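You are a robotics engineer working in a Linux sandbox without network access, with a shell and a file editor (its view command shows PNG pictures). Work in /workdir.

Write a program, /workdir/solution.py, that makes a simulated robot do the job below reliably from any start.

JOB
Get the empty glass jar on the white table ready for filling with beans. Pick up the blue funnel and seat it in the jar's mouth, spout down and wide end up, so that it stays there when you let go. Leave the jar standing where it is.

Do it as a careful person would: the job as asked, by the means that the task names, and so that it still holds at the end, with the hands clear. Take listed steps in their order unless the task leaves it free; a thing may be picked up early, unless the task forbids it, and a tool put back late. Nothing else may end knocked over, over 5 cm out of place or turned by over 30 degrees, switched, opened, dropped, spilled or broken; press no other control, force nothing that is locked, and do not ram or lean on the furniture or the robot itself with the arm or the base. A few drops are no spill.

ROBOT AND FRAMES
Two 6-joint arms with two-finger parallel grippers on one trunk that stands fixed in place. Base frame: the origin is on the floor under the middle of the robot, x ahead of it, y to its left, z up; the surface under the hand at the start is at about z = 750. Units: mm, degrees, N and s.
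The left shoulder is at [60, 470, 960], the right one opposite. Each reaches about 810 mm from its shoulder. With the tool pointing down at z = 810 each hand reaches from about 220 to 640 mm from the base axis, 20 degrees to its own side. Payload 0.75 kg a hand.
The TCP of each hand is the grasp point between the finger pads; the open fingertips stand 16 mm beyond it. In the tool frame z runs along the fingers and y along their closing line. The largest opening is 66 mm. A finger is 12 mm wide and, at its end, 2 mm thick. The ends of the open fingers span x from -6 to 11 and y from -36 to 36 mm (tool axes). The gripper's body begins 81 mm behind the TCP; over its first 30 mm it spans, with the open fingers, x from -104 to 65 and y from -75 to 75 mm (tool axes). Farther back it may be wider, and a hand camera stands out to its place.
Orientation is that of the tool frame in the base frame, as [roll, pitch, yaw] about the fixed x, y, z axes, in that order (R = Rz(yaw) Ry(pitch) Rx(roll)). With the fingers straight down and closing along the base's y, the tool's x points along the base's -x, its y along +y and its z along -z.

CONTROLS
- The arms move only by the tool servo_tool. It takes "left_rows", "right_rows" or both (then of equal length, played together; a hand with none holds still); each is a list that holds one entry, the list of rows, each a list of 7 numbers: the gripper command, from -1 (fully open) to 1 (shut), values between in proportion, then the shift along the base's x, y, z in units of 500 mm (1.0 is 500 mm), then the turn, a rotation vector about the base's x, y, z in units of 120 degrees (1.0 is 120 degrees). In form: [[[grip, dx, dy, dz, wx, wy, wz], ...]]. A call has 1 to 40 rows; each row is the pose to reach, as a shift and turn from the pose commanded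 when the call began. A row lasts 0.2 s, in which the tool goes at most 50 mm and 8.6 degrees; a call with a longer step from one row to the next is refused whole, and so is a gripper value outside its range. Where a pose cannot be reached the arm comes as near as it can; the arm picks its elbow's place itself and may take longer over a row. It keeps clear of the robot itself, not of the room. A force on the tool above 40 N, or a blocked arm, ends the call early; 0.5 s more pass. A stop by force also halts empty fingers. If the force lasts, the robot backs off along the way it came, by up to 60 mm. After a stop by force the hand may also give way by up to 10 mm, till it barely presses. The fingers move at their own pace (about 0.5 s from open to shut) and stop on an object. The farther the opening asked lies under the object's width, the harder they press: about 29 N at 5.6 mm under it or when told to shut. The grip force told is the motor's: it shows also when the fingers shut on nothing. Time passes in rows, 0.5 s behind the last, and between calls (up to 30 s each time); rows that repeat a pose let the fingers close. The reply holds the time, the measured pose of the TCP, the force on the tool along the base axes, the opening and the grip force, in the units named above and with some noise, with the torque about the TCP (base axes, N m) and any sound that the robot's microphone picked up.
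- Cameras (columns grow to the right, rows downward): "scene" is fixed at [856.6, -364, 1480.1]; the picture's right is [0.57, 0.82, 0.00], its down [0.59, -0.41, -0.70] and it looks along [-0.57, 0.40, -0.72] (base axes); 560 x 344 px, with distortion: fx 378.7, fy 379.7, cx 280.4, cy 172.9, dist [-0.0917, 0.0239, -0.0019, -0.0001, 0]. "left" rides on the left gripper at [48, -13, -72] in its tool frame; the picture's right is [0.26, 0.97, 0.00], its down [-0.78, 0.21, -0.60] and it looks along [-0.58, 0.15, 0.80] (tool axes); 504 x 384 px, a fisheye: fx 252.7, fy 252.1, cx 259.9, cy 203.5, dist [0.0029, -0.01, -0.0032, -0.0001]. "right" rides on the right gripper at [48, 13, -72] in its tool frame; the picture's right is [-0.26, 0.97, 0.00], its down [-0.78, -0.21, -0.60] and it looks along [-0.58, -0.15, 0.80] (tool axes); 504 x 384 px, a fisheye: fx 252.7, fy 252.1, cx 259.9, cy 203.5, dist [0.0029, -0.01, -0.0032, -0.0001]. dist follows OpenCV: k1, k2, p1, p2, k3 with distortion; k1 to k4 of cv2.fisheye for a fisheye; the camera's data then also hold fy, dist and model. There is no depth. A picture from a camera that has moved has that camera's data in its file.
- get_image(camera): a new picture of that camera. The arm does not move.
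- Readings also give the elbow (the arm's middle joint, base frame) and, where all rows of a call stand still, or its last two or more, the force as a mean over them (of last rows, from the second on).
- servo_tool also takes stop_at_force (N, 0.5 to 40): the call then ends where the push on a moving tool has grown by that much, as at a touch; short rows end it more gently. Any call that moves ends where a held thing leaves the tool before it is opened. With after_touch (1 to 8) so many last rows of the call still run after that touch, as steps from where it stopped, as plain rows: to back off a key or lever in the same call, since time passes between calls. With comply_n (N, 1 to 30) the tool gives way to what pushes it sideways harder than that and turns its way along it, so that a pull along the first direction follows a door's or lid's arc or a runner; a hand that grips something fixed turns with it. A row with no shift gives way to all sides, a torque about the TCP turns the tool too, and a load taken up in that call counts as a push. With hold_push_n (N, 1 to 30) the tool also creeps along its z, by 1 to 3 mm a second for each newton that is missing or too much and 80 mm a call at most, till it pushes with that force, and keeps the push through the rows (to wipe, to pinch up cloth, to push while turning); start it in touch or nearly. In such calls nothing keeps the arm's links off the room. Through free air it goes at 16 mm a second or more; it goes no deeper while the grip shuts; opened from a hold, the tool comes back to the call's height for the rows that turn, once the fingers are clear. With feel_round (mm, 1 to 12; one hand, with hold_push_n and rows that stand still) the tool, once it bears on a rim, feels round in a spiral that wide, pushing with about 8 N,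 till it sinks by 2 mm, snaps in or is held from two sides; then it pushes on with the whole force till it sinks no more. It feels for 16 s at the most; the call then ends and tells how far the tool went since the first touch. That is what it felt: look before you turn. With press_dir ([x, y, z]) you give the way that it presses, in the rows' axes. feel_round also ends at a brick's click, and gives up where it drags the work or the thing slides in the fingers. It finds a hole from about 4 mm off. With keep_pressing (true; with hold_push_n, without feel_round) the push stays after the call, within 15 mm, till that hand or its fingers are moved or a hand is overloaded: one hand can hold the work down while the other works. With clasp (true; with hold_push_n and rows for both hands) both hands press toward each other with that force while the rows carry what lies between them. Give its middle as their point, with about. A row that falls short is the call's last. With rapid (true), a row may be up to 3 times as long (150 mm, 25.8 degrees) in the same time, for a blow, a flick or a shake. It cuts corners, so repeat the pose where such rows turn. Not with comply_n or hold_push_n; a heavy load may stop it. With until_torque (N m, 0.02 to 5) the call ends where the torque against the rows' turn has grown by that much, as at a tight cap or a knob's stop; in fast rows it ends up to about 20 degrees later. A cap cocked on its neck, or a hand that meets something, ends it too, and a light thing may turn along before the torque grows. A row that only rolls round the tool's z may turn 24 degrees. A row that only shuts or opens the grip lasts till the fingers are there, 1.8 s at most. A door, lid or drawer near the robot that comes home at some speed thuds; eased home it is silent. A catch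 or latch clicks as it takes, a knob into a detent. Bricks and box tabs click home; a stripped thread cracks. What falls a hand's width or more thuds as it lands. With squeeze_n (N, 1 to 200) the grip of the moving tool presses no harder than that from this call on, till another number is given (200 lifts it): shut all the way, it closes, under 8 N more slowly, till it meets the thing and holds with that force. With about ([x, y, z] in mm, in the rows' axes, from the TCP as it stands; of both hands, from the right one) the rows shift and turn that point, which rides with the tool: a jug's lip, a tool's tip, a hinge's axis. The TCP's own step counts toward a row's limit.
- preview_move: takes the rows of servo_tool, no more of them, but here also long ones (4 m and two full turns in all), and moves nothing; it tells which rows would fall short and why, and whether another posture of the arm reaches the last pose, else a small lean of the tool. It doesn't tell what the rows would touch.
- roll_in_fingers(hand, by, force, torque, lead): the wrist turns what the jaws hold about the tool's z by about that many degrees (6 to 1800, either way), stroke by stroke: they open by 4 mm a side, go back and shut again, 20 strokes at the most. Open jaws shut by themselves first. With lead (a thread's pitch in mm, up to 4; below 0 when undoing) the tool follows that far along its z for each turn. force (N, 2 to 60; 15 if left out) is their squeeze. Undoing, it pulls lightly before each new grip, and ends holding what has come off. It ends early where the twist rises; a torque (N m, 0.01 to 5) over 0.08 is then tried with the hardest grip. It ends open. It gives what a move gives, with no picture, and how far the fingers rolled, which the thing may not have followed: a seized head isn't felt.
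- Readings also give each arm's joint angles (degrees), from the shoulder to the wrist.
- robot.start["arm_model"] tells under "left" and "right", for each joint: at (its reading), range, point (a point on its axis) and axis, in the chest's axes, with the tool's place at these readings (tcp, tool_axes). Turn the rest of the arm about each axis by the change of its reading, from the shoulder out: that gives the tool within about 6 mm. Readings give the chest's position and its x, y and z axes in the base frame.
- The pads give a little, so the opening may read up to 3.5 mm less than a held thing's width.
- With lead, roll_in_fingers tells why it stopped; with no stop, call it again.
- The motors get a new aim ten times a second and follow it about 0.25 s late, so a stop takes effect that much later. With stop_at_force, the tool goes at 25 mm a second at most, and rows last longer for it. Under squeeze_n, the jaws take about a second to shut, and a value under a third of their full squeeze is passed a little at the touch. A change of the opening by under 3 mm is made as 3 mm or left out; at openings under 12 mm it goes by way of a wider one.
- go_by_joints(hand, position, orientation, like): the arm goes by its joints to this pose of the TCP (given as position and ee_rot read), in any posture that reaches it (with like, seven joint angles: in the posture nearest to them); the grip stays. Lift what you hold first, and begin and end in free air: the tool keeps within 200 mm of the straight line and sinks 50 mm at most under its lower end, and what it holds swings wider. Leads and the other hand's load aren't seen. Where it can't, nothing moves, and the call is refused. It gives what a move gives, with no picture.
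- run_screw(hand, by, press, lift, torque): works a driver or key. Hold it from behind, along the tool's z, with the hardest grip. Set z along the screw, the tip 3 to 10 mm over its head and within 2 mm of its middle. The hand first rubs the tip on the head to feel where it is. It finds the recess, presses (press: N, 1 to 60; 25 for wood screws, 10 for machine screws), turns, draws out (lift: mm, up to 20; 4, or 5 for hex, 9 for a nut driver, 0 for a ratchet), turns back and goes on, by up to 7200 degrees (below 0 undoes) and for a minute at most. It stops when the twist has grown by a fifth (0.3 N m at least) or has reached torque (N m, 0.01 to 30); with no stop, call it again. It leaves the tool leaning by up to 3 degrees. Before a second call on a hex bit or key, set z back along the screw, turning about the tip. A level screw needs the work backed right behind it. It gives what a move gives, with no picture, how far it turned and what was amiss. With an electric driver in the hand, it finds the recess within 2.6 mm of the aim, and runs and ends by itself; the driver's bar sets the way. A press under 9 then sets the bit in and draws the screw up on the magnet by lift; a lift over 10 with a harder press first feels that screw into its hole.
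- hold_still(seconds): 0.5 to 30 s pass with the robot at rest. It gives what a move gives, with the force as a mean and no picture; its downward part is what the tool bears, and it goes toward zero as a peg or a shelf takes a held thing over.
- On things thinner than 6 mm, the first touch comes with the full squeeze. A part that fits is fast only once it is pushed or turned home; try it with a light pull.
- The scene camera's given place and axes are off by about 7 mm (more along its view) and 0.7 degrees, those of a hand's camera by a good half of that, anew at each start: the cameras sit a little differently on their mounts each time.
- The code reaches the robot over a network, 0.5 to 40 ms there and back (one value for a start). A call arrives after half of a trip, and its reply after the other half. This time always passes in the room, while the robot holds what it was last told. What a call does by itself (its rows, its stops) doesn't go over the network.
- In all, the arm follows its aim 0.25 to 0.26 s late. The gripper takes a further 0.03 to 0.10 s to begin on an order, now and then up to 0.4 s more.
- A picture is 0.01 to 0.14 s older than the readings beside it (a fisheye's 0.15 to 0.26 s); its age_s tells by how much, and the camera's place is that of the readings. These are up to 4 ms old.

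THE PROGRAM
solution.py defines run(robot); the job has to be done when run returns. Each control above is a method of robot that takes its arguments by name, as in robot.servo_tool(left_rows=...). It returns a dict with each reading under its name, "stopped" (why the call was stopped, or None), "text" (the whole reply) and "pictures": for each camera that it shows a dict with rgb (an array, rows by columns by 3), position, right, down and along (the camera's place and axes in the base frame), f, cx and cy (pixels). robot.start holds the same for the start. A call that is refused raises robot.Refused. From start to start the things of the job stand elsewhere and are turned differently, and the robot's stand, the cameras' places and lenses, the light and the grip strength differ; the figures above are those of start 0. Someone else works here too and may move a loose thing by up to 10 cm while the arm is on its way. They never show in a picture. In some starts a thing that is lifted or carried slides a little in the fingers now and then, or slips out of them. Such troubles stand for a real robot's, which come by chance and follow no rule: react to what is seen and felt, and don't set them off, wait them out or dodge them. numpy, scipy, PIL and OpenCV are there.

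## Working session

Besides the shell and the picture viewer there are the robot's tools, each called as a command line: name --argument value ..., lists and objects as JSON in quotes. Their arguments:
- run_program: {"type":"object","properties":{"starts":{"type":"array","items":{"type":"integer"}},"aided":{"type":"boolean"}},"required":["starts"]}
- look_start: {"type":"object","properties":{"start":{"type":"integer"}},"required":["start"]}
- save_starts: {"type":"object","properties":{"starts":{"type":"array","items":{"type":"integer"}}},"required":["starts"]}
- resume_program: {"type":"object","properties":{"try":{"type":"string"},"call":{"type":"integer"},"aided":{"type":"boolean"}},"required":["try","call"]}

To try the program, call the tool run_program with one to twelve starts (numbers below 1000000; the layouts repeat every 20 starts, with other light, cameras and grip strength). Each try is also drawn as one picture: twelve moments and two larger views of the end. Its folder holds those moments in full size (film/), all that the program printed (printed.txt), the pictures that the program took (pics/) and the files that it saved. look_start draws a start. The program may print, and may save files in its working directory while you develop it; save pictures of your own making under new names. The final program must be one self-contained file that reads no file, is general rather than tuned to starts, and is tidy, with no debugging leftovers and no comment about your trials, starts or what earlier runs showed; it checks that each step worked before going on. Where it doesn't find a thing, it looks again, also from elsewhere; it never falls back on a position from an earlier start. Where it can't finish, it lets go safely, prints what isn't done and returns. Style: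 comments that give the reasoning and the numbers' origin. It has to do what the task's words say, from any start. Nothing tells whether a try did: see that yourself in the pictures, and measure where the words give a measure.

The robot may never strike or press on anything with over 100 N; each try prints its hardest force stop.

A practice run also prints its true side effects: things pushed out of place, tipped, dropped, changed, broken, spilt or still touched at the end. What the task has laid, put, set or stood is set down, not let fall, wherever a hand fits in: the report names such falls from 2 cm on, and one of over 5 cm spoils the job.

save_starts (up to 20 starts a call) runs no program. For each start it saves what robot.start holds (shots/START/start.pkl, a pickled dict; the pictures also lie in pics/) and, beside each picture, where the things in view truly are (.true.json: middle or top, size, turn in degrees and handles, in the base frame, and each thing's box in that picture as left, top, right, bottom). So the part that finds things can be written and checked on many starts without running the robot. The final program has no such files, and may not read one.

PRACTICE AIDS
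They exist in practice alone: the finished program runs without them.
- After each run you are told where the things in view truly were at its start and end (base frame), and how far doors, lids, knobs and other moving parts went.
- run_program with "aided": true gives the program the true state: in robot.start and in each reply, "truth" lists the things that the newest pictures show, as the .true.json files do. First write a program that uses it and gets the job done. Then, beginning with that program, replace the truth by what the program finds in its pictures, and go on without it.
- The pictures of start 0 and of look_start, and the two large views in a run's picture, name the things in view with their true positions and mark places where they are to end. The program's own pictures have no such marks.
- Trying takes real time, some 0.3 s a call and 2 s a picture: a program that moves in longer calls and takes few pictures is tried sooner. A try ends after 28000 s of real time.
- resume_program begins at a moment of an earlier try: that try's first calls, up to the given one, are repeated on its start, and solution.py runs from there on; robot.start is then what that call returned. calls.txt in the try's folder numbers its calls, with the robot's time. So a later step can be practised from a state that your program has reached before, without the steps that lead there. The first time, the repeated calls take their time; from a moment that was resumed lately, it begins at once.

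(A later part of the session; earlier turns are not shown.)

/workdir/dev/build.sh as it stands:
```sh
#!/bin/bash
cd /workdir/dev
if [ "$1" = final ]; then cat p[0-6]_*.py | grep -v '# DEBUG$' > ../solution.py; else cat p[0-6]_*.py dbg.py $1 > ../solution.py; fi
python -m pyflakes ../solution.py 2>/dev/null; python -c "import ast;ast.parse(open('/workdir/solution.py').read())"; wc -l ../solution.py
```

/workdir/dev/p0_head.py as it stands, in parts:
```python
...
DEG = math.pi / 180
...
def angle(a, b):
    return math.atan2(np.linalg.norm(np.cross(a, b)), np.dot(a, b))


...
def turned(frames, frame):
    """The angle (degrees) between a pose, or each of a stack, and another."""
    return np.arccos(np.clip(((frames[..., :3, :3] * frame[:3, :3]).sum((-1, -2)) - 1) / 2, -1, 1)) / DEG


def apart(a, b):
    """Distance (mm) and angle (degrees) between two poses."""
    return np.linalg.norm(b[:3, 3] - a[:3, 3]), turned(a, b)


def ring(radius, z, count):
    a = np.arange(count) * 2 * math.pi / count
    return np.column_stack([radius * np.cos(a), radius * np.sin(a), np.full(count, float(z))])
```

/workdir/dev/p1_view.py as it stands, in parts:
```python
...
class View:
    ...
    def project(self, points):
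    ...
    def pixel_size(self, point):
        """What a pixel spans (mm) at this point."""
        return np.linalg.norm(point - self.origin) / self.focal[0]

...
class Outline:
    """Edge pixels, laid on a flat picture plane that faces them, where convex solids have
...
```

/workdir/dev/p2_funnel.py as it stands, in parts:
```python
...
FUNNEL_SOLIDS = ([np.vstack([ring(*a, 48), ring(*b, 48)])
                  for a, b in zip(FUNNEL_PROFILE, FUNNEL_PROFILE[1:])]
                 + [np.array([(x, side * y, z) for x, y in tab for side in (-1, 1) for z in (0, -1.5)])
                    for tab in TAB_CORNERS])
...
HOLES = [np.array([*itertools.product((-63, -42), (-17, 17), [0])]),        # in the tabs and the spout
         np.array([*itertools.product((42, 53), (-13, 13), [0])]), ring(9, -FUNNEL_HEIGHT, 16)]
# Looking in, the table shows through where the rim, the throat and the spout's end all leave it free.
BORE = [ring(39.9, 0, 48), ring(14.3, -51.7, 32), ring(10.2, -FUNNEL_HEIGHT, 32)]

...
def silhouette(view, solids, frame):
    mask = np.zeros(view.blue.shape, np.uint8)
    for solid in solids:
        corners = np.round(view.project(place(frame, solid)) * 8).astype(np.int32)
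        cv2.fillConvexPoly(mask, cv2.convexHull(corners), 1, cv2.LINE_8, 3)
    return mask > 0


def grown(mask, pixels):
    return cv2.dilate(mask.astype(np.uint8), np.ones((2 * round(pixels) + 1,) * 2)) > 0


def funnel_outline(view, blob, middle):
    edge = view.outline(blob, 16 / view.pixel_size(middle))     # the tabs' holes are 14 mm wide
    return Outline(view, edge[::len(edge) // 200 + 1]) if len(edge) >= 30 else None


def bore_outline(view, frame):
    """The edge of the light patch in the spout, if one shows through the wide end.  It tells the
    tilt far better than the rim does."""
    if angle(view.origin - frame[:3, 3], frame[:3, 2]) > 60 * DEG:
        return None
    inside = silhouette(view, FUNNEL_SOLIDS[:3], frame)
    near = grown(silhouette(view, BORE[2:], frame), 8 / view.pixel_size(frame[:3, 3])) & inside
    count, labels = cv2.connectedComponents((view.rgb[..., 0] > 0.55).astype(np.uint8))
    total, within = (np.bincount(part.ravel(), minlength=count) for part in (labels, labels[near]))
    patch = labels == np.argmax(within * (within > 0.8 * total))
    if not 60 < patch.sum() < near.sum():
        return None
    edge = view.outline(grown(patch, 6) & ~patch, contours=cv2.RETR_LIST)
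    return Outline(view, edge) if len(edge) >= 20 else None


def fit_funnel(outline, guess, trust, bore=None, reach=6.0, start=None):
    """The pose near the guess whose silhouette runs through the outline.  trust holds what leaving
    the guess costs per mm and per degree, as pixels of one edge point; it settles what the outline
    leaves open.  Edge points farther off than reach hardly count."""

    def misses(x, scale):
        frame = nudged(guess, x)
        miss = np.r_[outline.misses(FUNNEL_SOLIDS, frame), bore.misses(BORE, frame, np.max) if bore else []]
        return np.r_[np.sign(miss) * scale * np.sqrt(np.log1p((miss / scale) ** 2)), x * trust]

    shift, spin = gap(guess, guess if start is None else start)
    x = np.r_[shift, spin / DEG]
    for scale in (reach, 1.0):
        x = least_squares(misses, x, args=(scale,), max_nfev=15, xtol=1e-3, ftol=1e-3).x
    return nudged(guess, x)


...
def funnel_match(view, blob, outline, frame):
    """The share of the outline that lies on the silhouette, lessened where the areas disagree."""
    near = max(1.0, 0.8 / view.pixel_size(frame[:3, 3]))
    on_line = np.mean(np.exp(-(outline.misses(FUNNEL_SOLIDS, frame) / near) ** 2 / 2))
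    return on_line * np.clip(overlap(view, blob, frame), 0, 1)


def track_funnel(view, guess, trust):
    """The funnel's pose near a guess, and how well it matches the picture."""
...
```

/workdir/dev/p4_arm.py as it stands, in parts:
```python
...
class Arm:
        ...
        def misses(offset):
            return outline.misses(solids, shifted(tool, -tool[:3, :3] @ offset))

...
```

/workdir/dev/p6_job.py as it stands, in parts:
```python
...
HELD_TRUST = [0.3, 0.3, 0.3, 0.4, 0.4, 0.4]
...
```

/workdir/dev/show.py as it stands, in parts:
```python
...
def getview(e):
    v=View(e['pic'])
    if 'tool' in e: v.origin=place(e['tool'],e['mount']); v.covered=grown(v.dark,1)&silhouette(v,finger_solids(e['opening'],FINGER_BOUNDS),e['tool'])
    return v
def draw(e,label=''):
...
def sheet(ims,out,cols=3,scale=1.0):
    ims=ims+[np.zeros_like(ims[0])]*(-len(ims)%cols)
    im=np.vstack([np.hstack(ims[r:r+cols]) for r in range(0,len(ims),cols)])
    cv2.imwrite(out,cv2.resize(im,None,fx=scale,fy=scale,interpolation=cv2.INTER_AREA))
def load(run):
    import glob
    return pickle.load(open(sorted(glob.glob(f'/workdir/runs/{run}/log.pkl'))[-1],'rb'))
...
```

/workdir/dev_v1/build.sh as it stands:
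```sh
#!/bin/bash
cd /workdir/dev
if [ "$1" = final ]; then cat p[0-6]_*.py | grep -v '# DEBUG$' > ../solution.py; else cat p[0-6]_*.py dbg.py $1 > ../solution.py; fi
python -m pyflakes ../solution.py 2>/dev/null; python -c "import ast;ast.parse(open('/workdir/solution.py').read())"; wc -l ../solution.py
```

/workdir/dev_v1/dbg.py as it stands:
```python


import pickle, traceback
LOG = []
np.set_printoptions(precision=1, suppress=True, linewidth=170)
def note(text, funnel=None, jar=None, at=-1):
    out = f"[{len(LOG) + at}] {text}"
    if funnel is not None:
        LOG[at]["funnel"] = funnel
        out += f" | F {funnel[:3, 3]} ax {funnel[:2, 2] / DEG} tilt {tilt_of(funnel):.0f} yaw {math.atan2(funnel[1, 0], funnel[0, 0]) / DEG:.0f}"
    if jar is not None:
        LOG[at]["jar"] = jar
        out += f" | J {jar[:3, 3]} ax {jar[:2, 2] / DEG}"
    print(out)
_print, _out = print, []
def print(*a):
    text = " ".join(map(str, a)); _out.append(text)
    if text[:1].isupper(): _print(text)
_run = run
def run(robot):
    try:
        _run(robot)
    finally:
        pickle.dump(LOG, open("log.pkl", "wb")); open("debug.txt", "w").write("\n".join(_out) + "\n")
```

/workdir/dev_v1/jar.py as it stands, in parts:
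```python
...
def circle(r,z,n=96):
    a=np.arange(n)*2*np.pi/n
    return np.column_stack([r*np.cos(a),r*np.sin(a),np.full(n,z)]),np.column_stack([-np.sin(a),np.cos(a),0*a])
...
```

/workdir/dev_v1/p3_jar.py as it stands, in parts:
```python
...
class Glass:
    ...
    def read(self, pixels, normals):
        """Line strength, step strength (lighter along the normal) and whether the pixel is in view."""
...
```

```bash
cd /workdir/dev; cat > t_tr2.py <<'E'
import sys,time,glob,re; sys.argv=['x']
from multiprocessing import Pool
exec(open('show.py').read().split("if __name__")[0])
print_=print
def print(*a): pass
NEAR_TRUST = [0.25, 0.25, 0.25, 0.8, 0.8, 0.5]; HELD_TRUST = [0.3, 0.3, 0.3, 0.4, 0.4, 0.4]
def track2(view, guess, trust, reaches, stiff=1):
    expected = silhouette(view, FUNNEL_SOLIDS, guess)
    _, labels = cv2.connectedComponents(view.blue.astype(np.uint8))
    blob = view.blue & np.isin(labels, labels[expected & view.blue])
    blob &= grown(expected, min(60, 30 / view.pixel_size(guess[:3, 3])))
    frame, match = guess, 0.0
    for k,reach in enumerate(reaches):
        outline = funnel_outline(view, blob | silhouette(view, HOLES, frame), guess[:3, 3])
        if outline is not None:
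            frame = fit_funnel(outline, guess, np.multiply(trust,[1,1,1,stiff,stiff,stiff]) if k==0 else trust, bore_outline(view, frame), reach, frame)
            match = funnel_match(view, blob, outline, frame)
    return frame, match
def job(a):
    run,items=a; L=load(run); res=[]
    for i,kind in items:
        v=getview(L[i]); g=next(L[j]['funnel'] for j in range(i-1,-1,-1) if L[j].get('funnel') is not None and L[j]['cam']==L[i]['cam'])
        T=NEAR_TRUST if kind=='close' else HELD_TRUST
        res.append((run,i,kind,[track2(v,g,T,*o) for o in (((6,2),1),((15,2),1),((6,2),10),((6,4,2),10))],g))
    return res
cases=[]
for d in sorted(glob.glob('/workdir/runs/01[389]*/debug.txt')):
    run=d.split('/')[-2]
    cases.append((run,[(int(m[1]),m[2]) for m in re.finditer(r'^\[(\d+)\] (close|seated)',open(d).read(),re.M)][:40]))
M=[]
with Pool(2) as p:
    for res in p.imap(job,cases):
        for run,i,kind,out,g in res:
            m=[o[1] for o in out]; M.append(m)
            if np.ptp(m)>0.12: print_(run,i,kind,np.round(np.array(m)*100),[np.round(apart(o[0],g)).tolist() for o in out])
print_(len(M),np.mean(M,0)*100)
E
OMP_NUM_THREADS=1 timeout 560 python t_tr2.py
```

```text
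018_start105 6 close [ 7. 21.  0. 20.] [[40.0, 12.0], [56.0, 8.0], [28.0, 2.0], [56.0, 8.0]]
018_start106 48 close [29. 30. 83. 83.] [[3.0, 11.0], [3.0, 11.0], [1.0, 0.0], [1.0, 0.0]]
018_start107 6 close [25. 25. 80. 80.] [[32.0, 14.0], [32.0, 14.0], [51.0, 1.0], [51.0, 1.0]]
018_start107 14 close [88. 88. 88. 51.] [[4.0, 1.0], [4.0, 1.0], [4.0, 1.0], [6.0, 11.0]]
019_start107 6 close [82.  0.  0.  0.] [[68.0, 2.0], [35.0, 4.0], [41.0, 4.0], [43.0, 3.0]]
019_start107 14 close [89. 89. 89. 51.] [[4.0, 1.0], [4.0, 1.0], [4.0, 1.0], [5.0, 12.0]]
019_start107 15 close [55. 55. 87. 55.] [[3.0, 9.0], [3.0, 9.0], [0.0, 0.0], [3.0, 9.0]]
019_start107 48 seated [40. 39. 82. 84.] [[6.0, 10.0], [6.0, 10.0], [3.0, 2.0], [3.0, 2.0]]
288 [83.6 83.3 83.9 83.6]
```

```bash
cd /workdir/dev; cat > t_tr3.py <<'E'
exec(open('t_tr2.py').read().split('def job')[0])
ims=[]
for run,i,reaches,stiff in (('018_start107',14,(6,4,2),10),('019_start107',15,(6,2),1),('019_start107',48,(6,2),1),('018_start106',48,(6,2),1)):
    L=load(run); view=getview(L[i]); guess=next(L[j]['funnel'] for j in range(i-1,-1,-1) if L[j].get('funnel') is not None and L[j]['cam']==L[i]['cam']); trust=NEAR_TRUST if i!=48 or '106' in run else HELD_TRUST
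    expected = silhouette(view, FUNNEL_SOLIDS, guess)
    _, labels = cv2.connectedComponents(view.blue.astype(np.uint8))
    blob = view.blue & np.isin(labels, labels[expected & view.blue])
    blob &= grown(expected, min(60, 30 / view.pixel_size(guess[:3, 3])))
    frame=guess; e=dict(L[i])
    for k,reach in enumerate(reaches):
        outline = funnel_outline(view, blob | silhouette(view, HOLES, frame), guess[:3, 3]); bore=bore_outline(view, frame)
        frame = fit_funnel(outline, guess, np.multiply(trust,[1,1,1,stiff,stiff,stiff]) if k==0 else trust, bore, reach, frame)
        print_(run,i,k,round(funnel_match(view,blob,outline,frame),2),None if bore is None else len(bore.points),np.round(apart(frame,guess)))
    e['funnel']=frame; im=draw(e,f'{run[-7:]} {i}')
    for o,c in ((outline,(0,255,255)),(bore,(0,255,0))):
        if o is not None:
            for u in view.project(o.origin+100*np.c_[o.points/o.scale,np.ones(len(o.points))]@o.axes.T): cv2.circle(im,tuple(np.round(u).astype(int)),1,c,-1)
    ims.append(im)
sheet(ims,'/workdir/v/z.png',2,1.1)
E
python t_tr3.py
```

```text
018_start107 14 0 0.87 None [4. 0.]
018_start107 14 1 0.51 48 [ 6. 11.]
018_start107 14 2 0.51 48 [ 6. 11.]
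019_start107 15 0 0.54 51 [3. 9.]
019_start107 15 1 0.55 51 [3. 9.]
019_start107 48 0 0.42 64 [6. 9.]
019_start107 48 1 0.4 64 [ 6. 10.]
018_start106 48 0 0.27 61 [ 3. 11.]
018_start106 48 1 0.29 61 [ 3. 11.]
```

View /workdir/v/z.png

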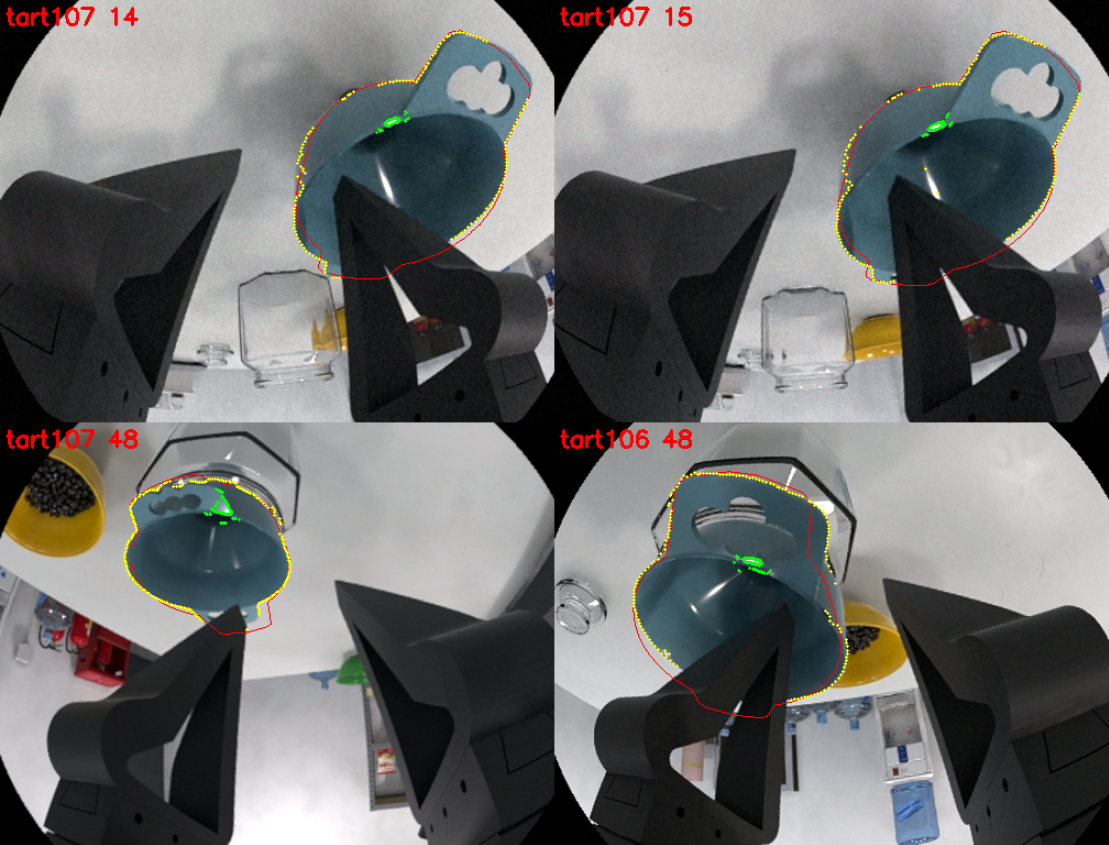

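```bash
cd /workdir/dev; python - <<'E'
s=open('p2_funnel.py').read()
a=s.index('def bore_outline'); b=s.index('def fit_funnel')
s=s[:a]+'''def bore_outline(view, frame):
    """The edge of the light patch in the spout, if one shows through the wide end.  It tells the
    tilt far better than the rim does.  A patch of another size than expected is a highlight."""
    through = np.all([silhouette(view, [opening], frame) for opening in BORE], 0)
    if (view.origin - frame[:3, 3]) @ frame[:3, 2] < 0 or through.sum() < 60:
        return None
    near = grown(through, 8 / view.pixel_size(frame[:3, 3])) & silhouette(view, BORE[:1], frame)
    count, labels = cv2.connectedComponents((view.rgb[..., 0] > 0.55).astype(np.uint8))
    total, within = (np.bincount(part.ravel(), minlength=count) for part in (labels, labels[near]))
    patch = labels == np.argmax(within * (within > 0.8 * total))
    if not max(60, through.sum() / 3) < patch.sum() < near.sum():
        return None
    edge = view.outline(grown(patch, 6) & ~patch, contours=cv2.RETR_LIST)
    return Outline(view, edge) if len(edge) >= 20 else None


'''+s[b:]
open('p2_funnel.py','w').write(s)
E
cat > t_tr4.py <<'E'
exec(open('t_tr2.py').read().split('def job')[0])
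old=dict(globals()); exec(open('/tmp/p2_old.py').read(),old)
def job(a):
    run,items=a; L=load(run); res=[]
    for i,kind in items:
        v=getview(L[i]); j=next(j for j in range(i-1,-1,-1) if L[j].get('funnel') is not None and L[j]['cam']==L[i]['cam']); g=L[j]['funnel']
        if kind=='hold': g=L[i]['tool']@np.linalg.inv(L[j]['tool'])@g
        T=NEAR_TRUST if kind=='close' else HELD_TRUST
        out=[old['track_funnel'](v,g,T),track_funnel(v,g,T),track2(v,g,T,(6,2),10)]
        res.append((run,i,kind,out,g,old['bore_outline'](v,out[0][0]) is not None,bore_outline(v,out[1][0]) is not None))
    return res
cases=[]
for d in sorted(glob.glob('/workdir/runs/01[389]*/debug.txt')):
    run=d.split('/')[-2]; it=[(int(m[1]),m[2]) for m in re.finditer(r'^\[(\d+)\] (close|seated|hold)',open(d).read(),re.M)]
    cases.append((run,[x for x in it if x[1]!='hold'][:30]+[x for x in it if x[1]=='hold'][1::3][:10]))
M=[];B=[]
with Pool(2) as p:
    for res in p.imap(job,cases):
        for run,i,kind,out,g,b0,b1 in res:
            m=[o[1] for o in out]; M.append(m); B.append((b0,b1))
            if np.ptp(m)>0.1 or (b0!=b1 and turned(out[0][0],out[1][0])>1.5): print_(run,i,kind,b0,b1,np.round(np.array(m)*100),[np.round(apart(o[0],g)).tolist() for o in out])
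print_(len(M),np.mean(M,0)*100,np.sum(B,0))
E
OMP_NUM_THREADS=1 timeout 560 python t_tr4.py
```

```text
013_start19 9 hold True False [80. 92. 92.] [[1.0, 3.0], [0.0, 0.0], [0.0, 0.0]]
013_start20 37 close True False [84. 96. 96.] [[2.0, 2.0], [1.0, 1.0], [1.0, 1.0]]
013_start20 57 close True False [70. 82. 82.] [[3.0, 3.0], [2.0, 0.0], [2.0, 0.0]]
013_start20 9 hold True False [73. 86. 86.] [[2.0, 2.0], [0.0, 1.0], [0.0, 1.0]]
013_start20 15 hold True False [86. 87. 87.] [[3.0, 3.0], [2.0, 2.0], [2.0, 2.0]]
013_start20 29 hold True False [69. 80. 80.] [[2.0, 3.0], [1.0, 1.0], [1.0, 1.0]]
013_start21 9 hold True False [80. 86. 86.] [[2.0, 3.0], [0.0, 0.0], [0.0, 0.0]]
013_start22 9 hold True False [82. 91. 91.] [[1.0, 3.0], [1.0, 1.0], [1.0, 1.0]]
018_start104 10 hold True False [70. 78. 78.] [[1.0, 3.0], [0.0, 0.0], [0.0, 0.0]]
018_start105 17 close True True [76. 76. 94.] [[2.0, 2.0], [2.0, 2.0], [2.0, 1.0]]
018_start105 22 hold True False [91. 94. 94.] [[1.0, 1.0], [0.0, 1.0], [0.0, 1.0]]
018_start106 45 close True False [69. 76. 76.] [[3.0, 1.0], [2.0, 1.0], [2.0, 1.0]]
018_start106 48 close True False [29. 83. 83.] [[3.0, 11.0], [1.0, 0.0], [1.0, 0.0]]
018_start107 6 close False False [25. 25. 80.] [[32.0, 14.0], [32.0, 14.0], [51.0, 1.0]]
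018_start108 10 hold True False [81. 89. 89.] [[1.0, 3.0], [0.0, 0.0], [0.0, 0.0]]
018_start109 9 hold True False [79. 88. 88.] [[2.0, 3.0], [1.0, 2.0], [1.0, 2.0]]
018_start110 10 hold True False [79. 87. 87.] [[1.0, 2.0], [1.0, 0.0], [1.0, 0.0]]
018_start113 9 hold True False [83. 85. 85.] [[1.0, 3.0], [0.0, 1.0], [0.0, 1.0]]
018_start113 15 hold True False [90. 94. 94.] [[0.0, 0.0], [2.0, 3.0], [2.0, 3.0]]
018_start114 29 hold True False [87. 96. 96.] [[1.0, 3.0], [0.0, 0.0], [0.0, 0.0]]
018_start114 32 hold True False [84. 95. 95.] [[1.0, 2.0], [0.0, 1.0], [0.0, 1.0]]
019_start107 6 close False False [82. 82.  0.] [[68.0, 2.0], [68.0, 2.0], [41.0, 4.0]]
019_start107 15 close True False [55. 87. 87.] [[3.0, 9.0], [0.0, 0.0], [0.0, 0.0]]
019_start107 48 seated True False [40. 87. 84.] [[6.0, 10.0], [3.0, 2.0], [3.0, 2.0]]
019_start117 16 hold True False [79. 82. 82.] [[5.0, 10.0], [1.0, 1.0], [1.0, 1.0]]
428 [84.7 85.4 85.4] [157 122]
```

```bash
cd /workdir/dev; cat > t_tr5.py <<'E'
exec(open('t_tr2.py').read().split('def job')[0])
old=dict(globals()); exec(open('/tmp/p2_old.py').read(),old)
ims=[]
for run,i in (('018_start104',10),('018_start114',29),('018_start113',15),('013_start20',37),('018_start105',17),('019_start117',16)):
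    L=load(run); e=dict(L[i]); view=getview(e); F=track_funnel(view,e['funnel'],HELD_TRUST)[0]; e['funnel']=F; e['jar']=None; im=draw(e,f'{run[-7:]} {i}')
    through = np.all([silhouette(view, [opening], F) for opening in BORE], 0)
    cv2.drawContours(im,cv2.findContours(through.astype(np.uint8),cv2.RETR_EXTERNAL,cv2.CHAIN_APPROX_NONE)[0],-1,(255,0,255),1)
    o=old['bore_outline'](view,F)
    if o is not None:
        for u in view.project(o.origin+100*np.c_[o.points/o.scale,np.ones(len(o.points))]@o.axes.T): cv2.circle(im,tuple(np.round(u).astype(int)),0,(0,255,0),-1)
    ims.append(im)
sheet(ims,'/workdir/v/z.png',3,1)
E
python t_tr5.py
```

```text
(no output)
```

View /workdir/v/z.png

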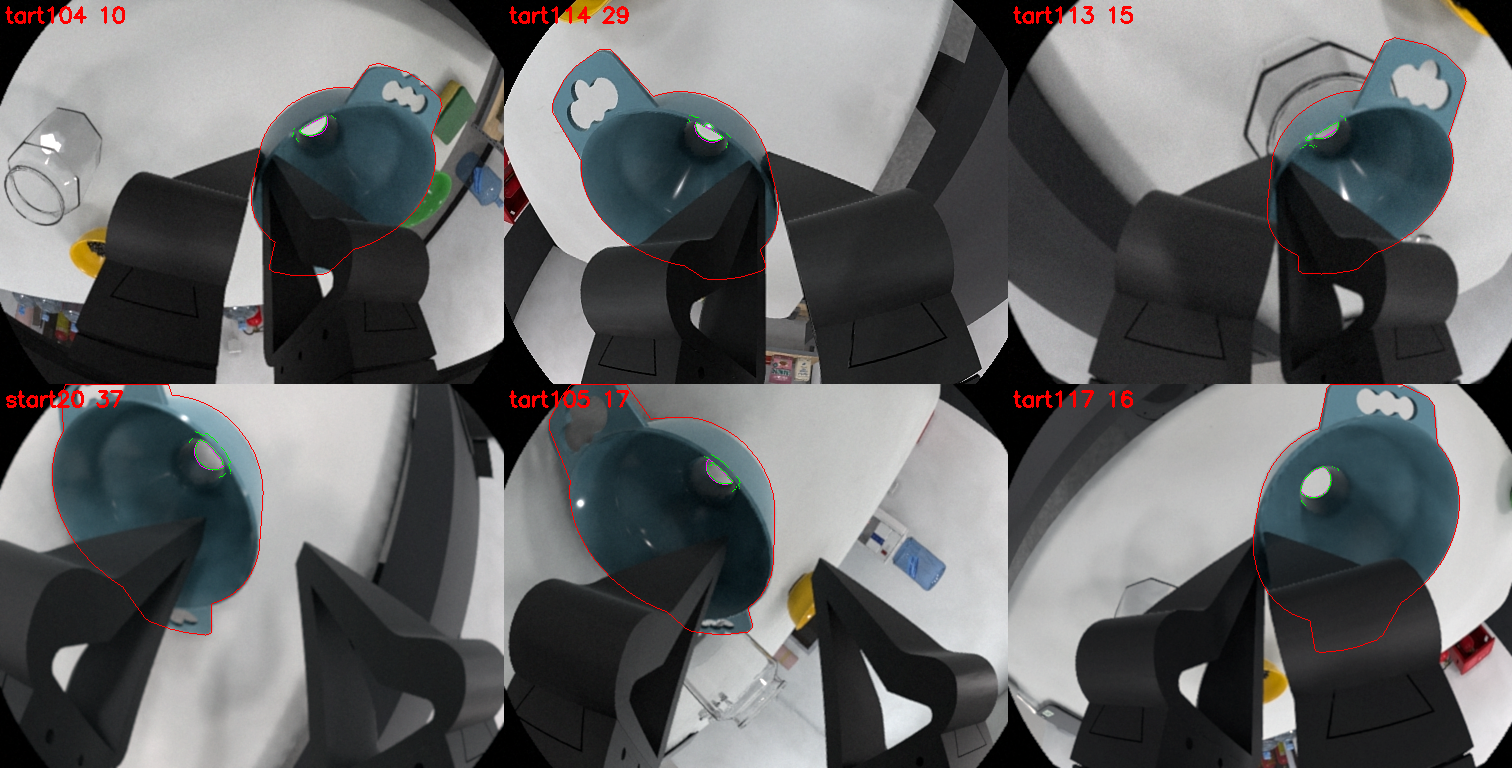

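```bash
cd /workdir/dev; grep -E "^\[1[2-8]\]|true \[1[2-8]\]" ../runs/019_start117/debug.txt | cut -c1-160
```

```text
   true [12] [302.0, 78.0, 786.0] tilt 0 yaw 159.0 jar [386.0, -156.0, 806.0]
[12] close in 80 match 0.85 moved [2.9 1.6] | F [306.3  75.4 815.8] ax [-1.8  1. ] tilt 2 yaw 162
   true [13] [302.0, 78.0, 786.0] tilt 0 yaw 159.0 jar [386.0, -156.0, 806.0]
[13] close in 42 match 0.88 moved [2.  0.3] | F [304.6  76.4 816.3] ax [-1.6  1.1] tilt 2 yaw 162
   true [14] [302.0, 78.0, 786.0] tilt 0 yaw 159.0 jar [386.0, -156.0, 806.0]
[14] close in 0 match 0.77 moved [2.3 0.5] | F [303.2  78.2 816.2] ax [-1.6  0.8] tilt 2 yaw 163
   true [15] [306.0, 76.0, 787.0] tilt 4 yaw 153.0 jar [386.0, -156.0, 806.0]
[15] hold match 0.84 w 1.8 slid [-7.1 -2.  -6.6] [ 3.2  4.8 -0.3] | F [308.6  73.6 823.2] ax [3.6 3. ] tilt 5 yaw 163
   true [16] [306.0, 78.0, 920.0] tilt 3 yaw 154.0 jar [386.0, -156.0, 806.0]
[16] hold match 0.79 w 1.8 slid [ 3.2 -0.8  3.8] [-5.3 -5.1  6.7] | F [307.8  75.7 952.1] ax [-1.1 -1.1] tilt 2 yaw 156
   true [17] [413.0, -99.0, 934.0] tilt 3 yaw 157.0 jar [386.0, -156.0, 806.0]
[17] hold match 0.90 w 1.8 slid [0.4 0.1 0. ] [ 0.1 -0.5  0.3] | F [ 413.4 -100.5  964.5] ax [-0.7 -0.1] tilt 1 yaw 160
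[17] sight jar | J [ 394.1 -163.9  860.3] ax [0.2 1.6]
   true [18] [393.0, -160.0, 927.0] tilt 2 yaw 158.0 jar [386.0, -156.0, 806.0]
[18] hold match 0.89 w 1.8 slid [-0.  -0.   0.1] [-0.1  0.2  0. ] | F [ 394.1 -160.7  957.9] ax [0.6 1.4] tilt 2 yaw 160
[18] jar h 70.0 found 0.46 seen 0.49 moved [-3.1  0.3 -0.6] error 0.9 2.1 70.1 | J [ 391.1 -163.5  857.9] ax [0.6 2.3]
```

```bash
cd /workdir/dev; python - <<'E'
s=open('p2_funnel.py').read()
a=s.index('def bore_outline'); b=s.index('def fit_funnel')
s=s[:a]+'''def bore_outline(view, frame):
    """The edge of the light patch in the spout, if one shows through the wide end.  It tells the
    tilt far better than the rim does.  A patch that reaches the rim may be a highlight on it."""
    rim, throat, end = (silhouette(view, [opening], frame) for opening in BORE)
    if (view.origin - frame[:3, 3]) @ frame[:3, 2] < 0 or np.sum(rim & throat & end) < 60:
        return None
    near = grown(end, 8 / view.pixel_size(frame[:3, 3])) & ~grown(~rim, 2)
    _, labels = cv2.connectedComponents((view.rgb[..., 0] > 0.55).astype(np.uint8))
    total, within = (np.bincount(part, minlength=labels.max() + 1) for part in (labels.ravel(), labels[near]))
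    patch = labels == np.argmax(within * (within > 0.95 * total))
    if not 60 < patch.sum() < near.sum():
        return None
    edge = view.outline(grown(patch, 6) & ~patch, contours=cv2.RETR_LIST)
    return Outline(view, edge) if len(edge) >= 20 else None


'''+s[b:]
open('p2_funnel.py','w').write(s)
E
OMP_NUM_THREADS=1 timeout 560 python t_tr4.py
```

```text
013_start19 9 hold True False [80. 92. 92.] [[1.0, 3.0], [0.0, 0.0], [0.0, 0.0]]
013_start20 37 close True False [84. 96. 96.] [[2.0, 2.0], [1.0, 1.0], [1.0, 1.0]]
013_start20 57 close True False [70. 82. 82.] [[3.0, 3.0], [2.0, 0.0], [2.0, 0.0]]
013_start20 9 hold True False [73. 86. 86.] [[2.0, 2.0], [0.0, 1.0], [0.0, 1.0]]
013_start20 12 hold True False [72. 84. 84.] [[0.0, 0.0], [2.0, 2.0], [2.0, 2.0]]
013_start20 15 hold True False [86. 87. 87.] [[3.0, 3.0], [2.0, 2.0], [2.0, 2.0]]
013_start20 29 hold True False [69. 80. 80.] [[2.0, 3.0], [1.0, 1.0], [1.0, 1.0]]
013_start20 40 hold True True [63. 63. 75.] [[2.0, 6.0], [2.0, 6.0], [5.0, 12.0]]
013_start21 9 hold True False [80. 86. 86.] [[2.0, 3.0], [0.0, 0.0], [0.0, 0.0]]
013_start22 9 hold True False [82. 91. 91.] [[1.0, 3.0], [1.0, 1.0], [1.0, 1.0]]
013_start22 12 hold True False [76. 88. 88.] [[0.0, 0.0], [1.0, 2.0], [1.0, 2.0]]
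018_start104 10 hold True False [70. 78. 78.] [[1.0, 3.0], [0.0, 0.0], [0.0, 0.0]]
018_start104 13 hold True False [82. 88. 89.] [[0.0, 0.0], [1.0, 3.0], [1.0, 3.0]]
018_start104 16 hold True False [79. 86. 85.] [[1.0, 0.0], [1.0, 3.0], [1.0, 3.0]]
018_start105 17 close True False [76. 94. 94.] [[2.0, 2.0], [2.0, 1.0], [2.0, 1.0]]
018_start105 19 hold True False [89. 96. 96.] [[1.0, 1.0], [2.0, 4.0], [2.0, 4.0]]
018_start105 22 hold True False [91. 94. 94.] [[1.0, 1.0], [0.0, 1.0], [0.0, 1.0]]
018_start106 44 close True False [72. 76. 76.] [[4.0, 1.0], [5.0, 1.0], [5.0, 1.0]]
018_start106 45 close True False [69. 76. 76.] [[3.0, 1.0], [2.0, 1.0], [2.0, 1.0]]
018_start106 48 close True False [29. 83. 83.] [[3.0, 11.0], [1.0, 0.0], [1.0, 0.0]]
018_start107 6 close False False [25. 25. 80.] [[32.0, 14.0], [32.0, 14.0], [51.0, 1.0]]
018_start108 10 hold True False [81. 89. 89.] [[1.0, 3.0], [0.0, 0.0], [0.0, 0.0]]
018_start108 13 hold True False [77. 82. 82.] [[0.0, 0.0], [2.0, 3.0], [2.0, 3.0]]
018_start109 9 hold True False [79. 88. 88.] [[2.0, 3.0], [1.0, 2.0], [1.0, 2.0]]
018_start109 12 hold True False [74. 81. 81.] [[1.0, 1.0], [1.0, 2.0], [1.0, 2.0]]
018_start110 10 hold True False [79. 87. 87.] [[1.0, 2.0], [1.0, 0.0], [1.0, 0.0]]
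018_start110 14 hold True False [79. 85. 84.] [[0.0, 1.0], [1.0, 2.0], [1.0, 2.0]]
018_start110 17 hold True False [81. 85. 85.] [[0.0, 0.0], [1.0, 2.0], [1.0, 2.0]]
018_start113 9 hold True False [83. 85. 85.] [[1.0, 3.0], [0.0, 1.0], [0.0, 1.0]]
018_start113 12 hold True False [90. 94. 94.] [[0.0, 0.0], [2.0, 3.0], [2.0, 3.0]]
018_start113 15 hold True False [90. 94. 94.] [[0.0, 0.0], [2.0, 3.0], [2.0, 3.0]]
018_start114 29 hold True False [87. 96. 96.] [[1.0, 3.0], [0.0, 0.0], [0.0, 0.0]]
018_start114 32 hold True False [84. 95. 95.] [[1.0, 2.0], [0.0, 1.0], [0.0, 1.0]]
019_start107 6 close False False [82. 82.  0.] [[68.0, 2.0], [68.0, 2.0], [41.0, 4.0]]
019_start107 15 close True False [55. 87. 87.] [[3.0, 9.0], [0.0, 0.0], [0.0, 0.0]]
019_start107 48 seated True False [40. 87. 84.] [[6.0, 10.0], [3.0, 2.0], [3.0, 2.0]]
019_start116 35 hold True False [80. 82. 82.] [[0.0, 0.0], [1.0, 2.0], [1.0, 2.0]]
019_start117 16 hold True False [79. 82. 82.] [[5.0, 10.0], [1.0, 1.0], [1.0, 1.0]]
428 [84.7 85.6 85.6] [157 101]
```

```bash
cd /workdir/dev; python - <<'E'
s=open('p2_funnel.py').read()
s=s.replace('''    near = grown(end, 8 / view.pixel_size(frame[:3, 3])) & ~grown(~rim, 2)
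''','''    near = grown(end, 10 / view.pixel_size(frame[:3, 3])) & rim
''').replace("within > 0.95 * total","within > 0.7 * total").replace("    if not 60 < patch.sum() < near.sum():\n","    if not 60 < patch.sum() < near.sum() or (grown(patch, 2) & ~rim).any():\n")
open('p2_funnel.py','w').write(s)
E
sed -i 's/np.ptp(m)>0.1 or (b0!=b1 and turned(out\[0\]\[0\],out\[1\]\[0\])>1.5)/m[1]<m[0]-0.02 or m[2]>m[1]+0.05 or m[1]<0.66 or turned(out[0][0],out[1][0])>4/' t_tr4.py; OMP_NUM_THREADS=1 timeout 560 python t_tr4.py
```

```text
013_start16 6 close False False [0. 0. 0.] [[22.0, 9.0], [22.0, 9.0], [34.0, 8.0]]
013_start16 149 close True False [56. 56. 57.] [[2.0, 0.0], [2.0, 0.0], [2.0, 0.0]]
013_start17 6 close False False [0. 0. 0.] [[22.0, 5.0], [22.0, 5.0], [23.0, 6.0]]
013_start19 62 close False False [0. 0. 0.] [[0.0, 0.0], [0.0, 0.0], [0.0, 0.0]]
013_start19 32 hold False False [34. 34. 39.] [[1.0, 2.0], [1.0, 2.0], [1.0, 2.0]]
013_start20 70 close False False [62. 62. 64.] [[2.0, 3.0], [2.0, 3.0], [2.0, 3.0]]
013_start20 40 hold True False [63. 75. 75.] [[2.0, 6.0], [5.0, 12.0], [5.0, 12.0]]
013_start22 70 close False False [63. 63. 63.] [[2.0, 1.0], [2.0, 1.0], [2.0, 1.0]]
013_start22 71 close True True [38. 38. 38.] [[1.0, 0.0], [1.0, 0.0], [1.0, 0.0]]
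013_start22 79 close False False [52. 52. 52.] [[1.0, 0.0], [1.0, 0.0], [1.0, 0.0]]
018_start105 6 close False False [7. 7. 0.] [[40.0, 12.0], [40.0, 12.0], [28.0, 2.0]]
018_start106 48 close True False [29. 83. 83.] [[3.0, 11.0], [1.0, 0.0], [1.0, 0.0]]
018_start107 6 close False False [25. 25. 80.] [[32.0, 14.0], [32.0, 14.0], [51.0, 1.0]]
019_start107 15 close True False [55. 87. 87.] [[3.0, 9.0], [0.0, 0.0], [0.0, 0.0]]
019_start107 48 seated True False [40. 87. 84.] [[6.0, 10.0], [3.0, 2.0], [3.0, 2.0]]
019_start107 56 close False False [55. 55. 55.] [[2.0, 1.0], [2.0, 1.0], [2.0, 1.0]]
019_start107 47 hold False False [63. 63. 62.] [[0.0, 1.0], [0.0, 1.0], [0.0, 0.0]]
019_start113 6 close False False [0. 0. 0.] [[0.0, 0.0], [0.0, 0.0], [0.0, 0.0]]
019_start117 16 hold True False [79. 82. 82.] [[5.0, 10.0], [1.0, 1.0], [1.0, 1.0]]
019_start120 6 close False False [0. 0. 0.] [[24.0, 13.0], [24.0, 13.0], [26.0, 14.0]]
428 [84.7 85.7 85.6] [157  97]
```

```bash
cd /workdir/dev; cat > t_tr6.py <<'E'
exec(open('t_tr2.py').read().split('def job')[0])
L=load('019_start117'); i=16; view=getview(L[i]); g=L[i]['tool']@np.linalg.inv(L[15]['tool'])@L[15]['funnel']; ims=[]
for frame in (g,L[16]['funnel'],L[i]['tool']@np.linalg.inv(L[17]['tool'])@L[17]['funnel']):
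    rim, throat, end = (silhouette(view, [opening], frame) for opening in BORE)
    near = grown(end, 10 / view.pixel_size(frame[:3, 3])) & rim
    _, labels = cv2.connectedComponents((view.rgb[..., 0] > 0.55).astype(np.uint8))
    total, within = (np.bincount(part, minlength=labels.max() + 1) for part in (labels.ravel(), labels[near]))
    print_((rim&throat&end).sum(),near.sum(),total[within>0],within[within>0])
    e=dict(L[i]); e['funnel']=frame; im=draw(e)
    for m in (rim,throat,end): cv2.drawContours(im,cv2.findContours(m.astype(np.uint8),cv2.RETR_EXTERNAL,cv2.CHAIN_APPROX_NONE)[0],-1,(255,0,255),1)
    ims.append(im)
sheet(ims,'/workdir/v/z.png',3,1)
E
python t_tr6.py
```

```text
255 2835 [117578    707] [2360  475]
675 5704 [117578    707] [4997  707]
682 5803 [117578    707] [5096  707]
```

View /workdir/v/z.png

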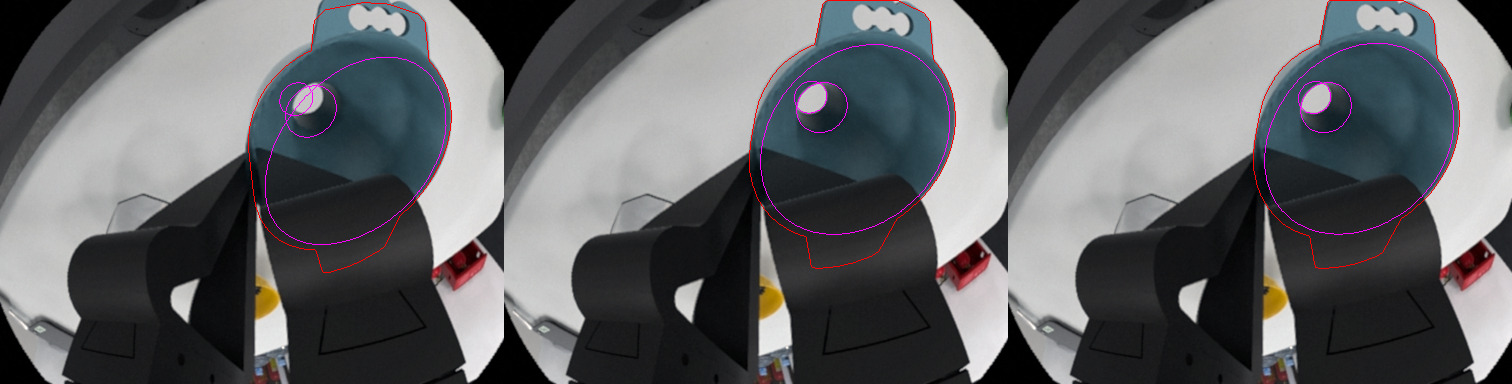

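```bash
cd /workdir/dev; cat > t_tr7.py <<'E'
exec(open('t_tr2.py').read().split('def job')[0])
def patch_of(view, frame):
    if angle(view.origin - frame[:3, 3], frame[:3, 2]) > 60 * DEG: return None
    inside = silhouette(view, FUNNEL_SOLIDS[:3], frame)
    near = grown(silhouette(view, BORE[2:], frame), 8 / view.pixel_size(frame[:3, 3])) & inside
    count, labels = cv2.connectedComponents((view.rgb[..., 0] > 0.55).astype(np.uint8))
    total, within = (np.bincount(part.ravel(), minlength=count) for part in (labels, labels[near]))
    patch = labels == np.argmax(within * (within > 0.8 * total))
    return patch if 60 < patch.sum() < near.sum() else None
rows=[]
for d in sorted(glob.glob('/workdir/runs/01[389]*/debug.txt')):
    run=d.split('/')[-2]; it=sorted({int(m[1]) for m in re.finditer(r'^\[(\d+)\] (close|seated|hold)',open(d).read(),re.M)}); L=load(run); last=None
    for i in it:
        if L[i].get('funnel') is None: continue
        v=getview(L[i]); F=L[i]['funnel']; p=patch_of(v,F)
        if p is None: continue
        hull=np.zeros(p.shape,np.uint8); cv2.fillConvexPoly(hull,cv2.convexHull(np.argwhere(p)[:,::-1].astype(np.int32)),1)
        f=(p.sum()/hull.sum(), cv2.distanceTransform(p.astype(np.uint8),cv2.DIST_L2,5).max()*v.pixel_size(F[:3,3]), v.dark[grown(p,4)&~grown(p,2)].mean())
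        if last is not None and np.abs(np.subtract(f,last)/[0.03,0.4,0.15]).max()<1: continue
        last=f; y,x=np.argwhere(p).mean(0).astype(int)
        im=cv2.copyMakeBorder(np.clip(v.rgb[:,:,::-1]*190,0,255).astype(np.uint8),32,32,32,32,0)[y:y+64,x:x+64]
        rows.append((f,cv2.resize(im,(96,96))))
rows.sort(key=lambda r:r[0][0]); print_(len(rows)); rows=rows[::len(rows)//96+1]
for f,im in rows: cv2.putText(im,'%.2f %.1f'%f[:2],(1,11),0,0.42,(0,255,255),1); cv2.putText(im,'%.2f'%f[2],(1,92),0,0.42,(0,255,255),1)
sheet([r[1] for r in rows],'/workdir/v/z.png',14,1)
E
python t_tr7.py
```

```text
173
```

View /workdir/v/z.png

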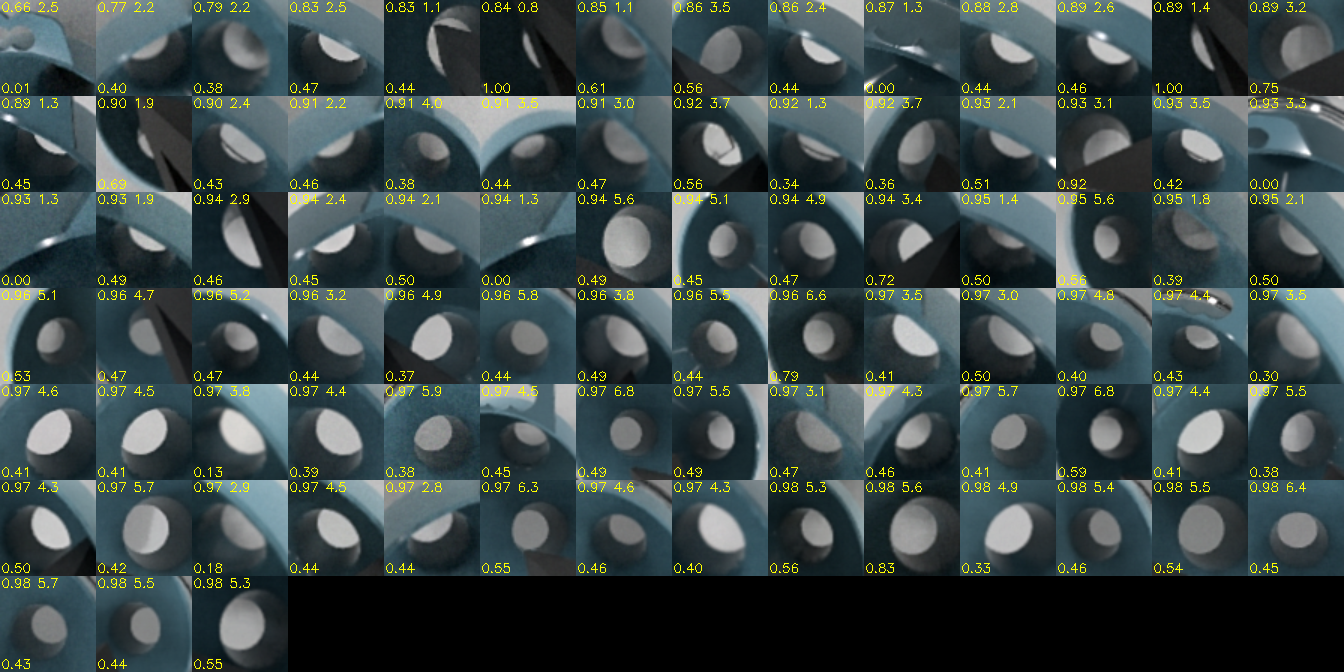

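```bash
cd /workdir/dev; python - <<'E'
s=open('p2_funnel.py').read()
a=s.index('def bore_outline'); b=s.index('def fit_funnel')
s=s[:a]+'''def bore_outline(view, frame):
    """The edge of the light patch in the spout, if one shows through the wide end.  It tells the
    tilt far better than the rim does.  Unlike a highlight, it borders on the spout's dark inside."""
    if angle(view.origin - frame[:3, 3], frame[:3, 2]) > 60 * DEG:
        return None
    inside = silhouette(view, FUNNEL_SOLIDS[:3], frame)
    near = grown(silhouette(view, BORE[2:], frame), 8 / view.pixel_size(frame[:3, 3])) & inside
    count, labels = cv2.connectedComponents((view.rgb[..., 0] > 0.55).astype(np.uint8))
    total, within = (np.bincount(part.ravel(), minlength=count) for part in (labels, labels[near]))
    patch = labels == np.argmax(within * (within > 0.8 * total))
    if not 60 < patch.sum() < near.sum() or view.dark[grown(patch, 4) & ~grown(patch, 2)].mean() < 0.1:
        return None
    edge = view.outline(~patch, contours=cv2.RETR_LIST)
    return Outline(view, edge) if len(edge) >= 20 else None


'''+s[b:]
open('p2_funnel.py','w').write(s)
E
OMP_NUM_THREADS=1 timeout 560 python t_tr4.py
```

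```text
013_start16 6 close False False [0. 0. 0.] [[22.0, 9.0], [22.0, 9.0], [34.0, 8.0]]
013_start16 149 close True True [56. 56. 56.] [[2.0, 0.0], [2.0, 0.0], [2.0, 0.0]]
013_start17 6 close False False [0. 0. 0.] [[22.0, 5.0], [22.0, 5.0], [23.0, 6.0]]
013_start19 62 close False False [0. 0. 0.] [[0.0, 0.0], [0.0, 0.0], [0.0, 0.0]]
013_start19 32 hold False False [34. 34. 39.] [[1.0, 2.0], [1.0, 2.0], [1.0, 2.0]]
013_start20 70 close False False [62. 62. 64.] [[2.0, 3.0], [2.0, 3.0], [2.0, 3.0]]
013_start20 40 hold True True [63. 63. 63.] [[2.0, 6.0], [2.0, 6.0], [2.0, 6.0]]
013_start22 70 close False False [63. 63. 63.] [[2.0, 1.0], [2.0, 1.0], [2.0, 1.0]]
013_start22 71 close True True [38. 38. 38.] [[1.0, 0.0], [1.0, 0.0], [1.0, 0.0]]
013_start22 79 close False False [52. 52. 52.] [[1.0, 0.0], [1.0, 0.0], [1.0, 0.0]]
018_start105 6 close False False [7. 7. 0.] [[40.0, 12.0], [40.0, 12.0], [28.0, 2.0]]
018_start106 48 close True False [29. 83. 83.] [[3.0, 11.0], [1.0, 0.0], [1.0, 0.0]]
018_start107 6 close False False [25. 25. 80.] [[32.0, 14.0], [32.0, 14.0], [51.0, 1.0]]
019_start107 15 close True False [55. 87. 87.] [[3.0, 9.0], [0.0, 0.0], [0.0, 0.0]]
019_start107 48 seated True False [40. 87. 84.] [[6.0, 10.0], [3.0, 2.0], [3.0, 2.0]]
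019_start107 56 close False False [55. 55. 55.] [[2.0, 1.0], [2.0, 1.0], [2.0, 1.0]]
019_start107 47 hold False False [63. 63. 62.] [[0.0, 1.0], [0.0, 1.0], [0.0, 0.0]]
019_start113 6 close False False [0. 0. 0.] [[0.0, 0.0], [0.0, 0.0], [0.0, 0.0]]
019_start120 6 close False False [0. 0. 0.] [[24.0, 13.0], [24.0, 13.0], [26.0, 14.0]]
428 [84.7 85.1 85.1] [157 149]
```

```bash
cd /workdir/dev; cat > t_tr8.py <<'E'
exec(open('t_tr2.py').read().split('def job')[0])
cases=[('013_start19',9),('013_start20',37),('013_start20',57),('013_start20',9),('013_start20',29),('013_start21',9),('013_start22',9),('018_start104',10),('018_start105',17),('018_start108',10),('018_start109',9),('018_start110',10),('018_start114',29),('018_start114',32),('018_start113',9),('018_start105',19)]
V=[]
for run,i in cases:
    L=load(run); V.append((getview(L[i]),L[i]['funnel']))
for r in (39.9,41,41.5,42,42.5,43):
    BORE[0]=ring(r,0,48); m=[];res=[]
    for v,F in V:
        F2,mm=track_funnel(v,F,HELD_TRUST); F2,mm=track_funnel(v,F2,HELD_TRUST); m.append(mm); b=bore_outline(v,F2)
        if b is not None: res.append(np.abs(b.misses(BORE,F2,np.max)).mean())
    print_(r,np.round(np.array(m)*100).astype(int),round(np.mean(m),3),round(np.mean(res),2),len(res))
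E
python t_tr8.py
```

```text
39.9 [80 89 82 74 69 80 82 70 93 81 80 83 87 84 83 90] 0.816 1.18 15
41 [89 94 82 83 77 85 88 77 92 87 86 85 94 92 84 94] 0.868 0.6 15
41.5 [91 95 82 85 79 86 90 78 94 89 87 86 96 94 85 95] 0.881 0.39 15
42 [91 95 82 86 80 86 91 78 94 89 87 86 96 95 85 96] 0.886 0.33 15
42.5 [91 95 82 86 80 86 91 77 93 89 86 86 95 94 85 95] 0.882 0.49 15
43 [92 95 82 86 80 85 91 77 94 87 88 86 96 94 84 95] 0.881 0.69 15
```

```bash
cd /workdir/dev; sed -i 's/ring(39.9, 0, 48)/ring(42, 0, 48)/' p2_funnel.py; grep -n "^BORE" p2_funnel.py; ./build.sh
```

```text
20:BORE = [ring(42, 0, 48), ring(14.3, -51.7, 32), ring(10.2, -FUNNEL_HEIGHT, 32)]
1336 ../solution.py
```

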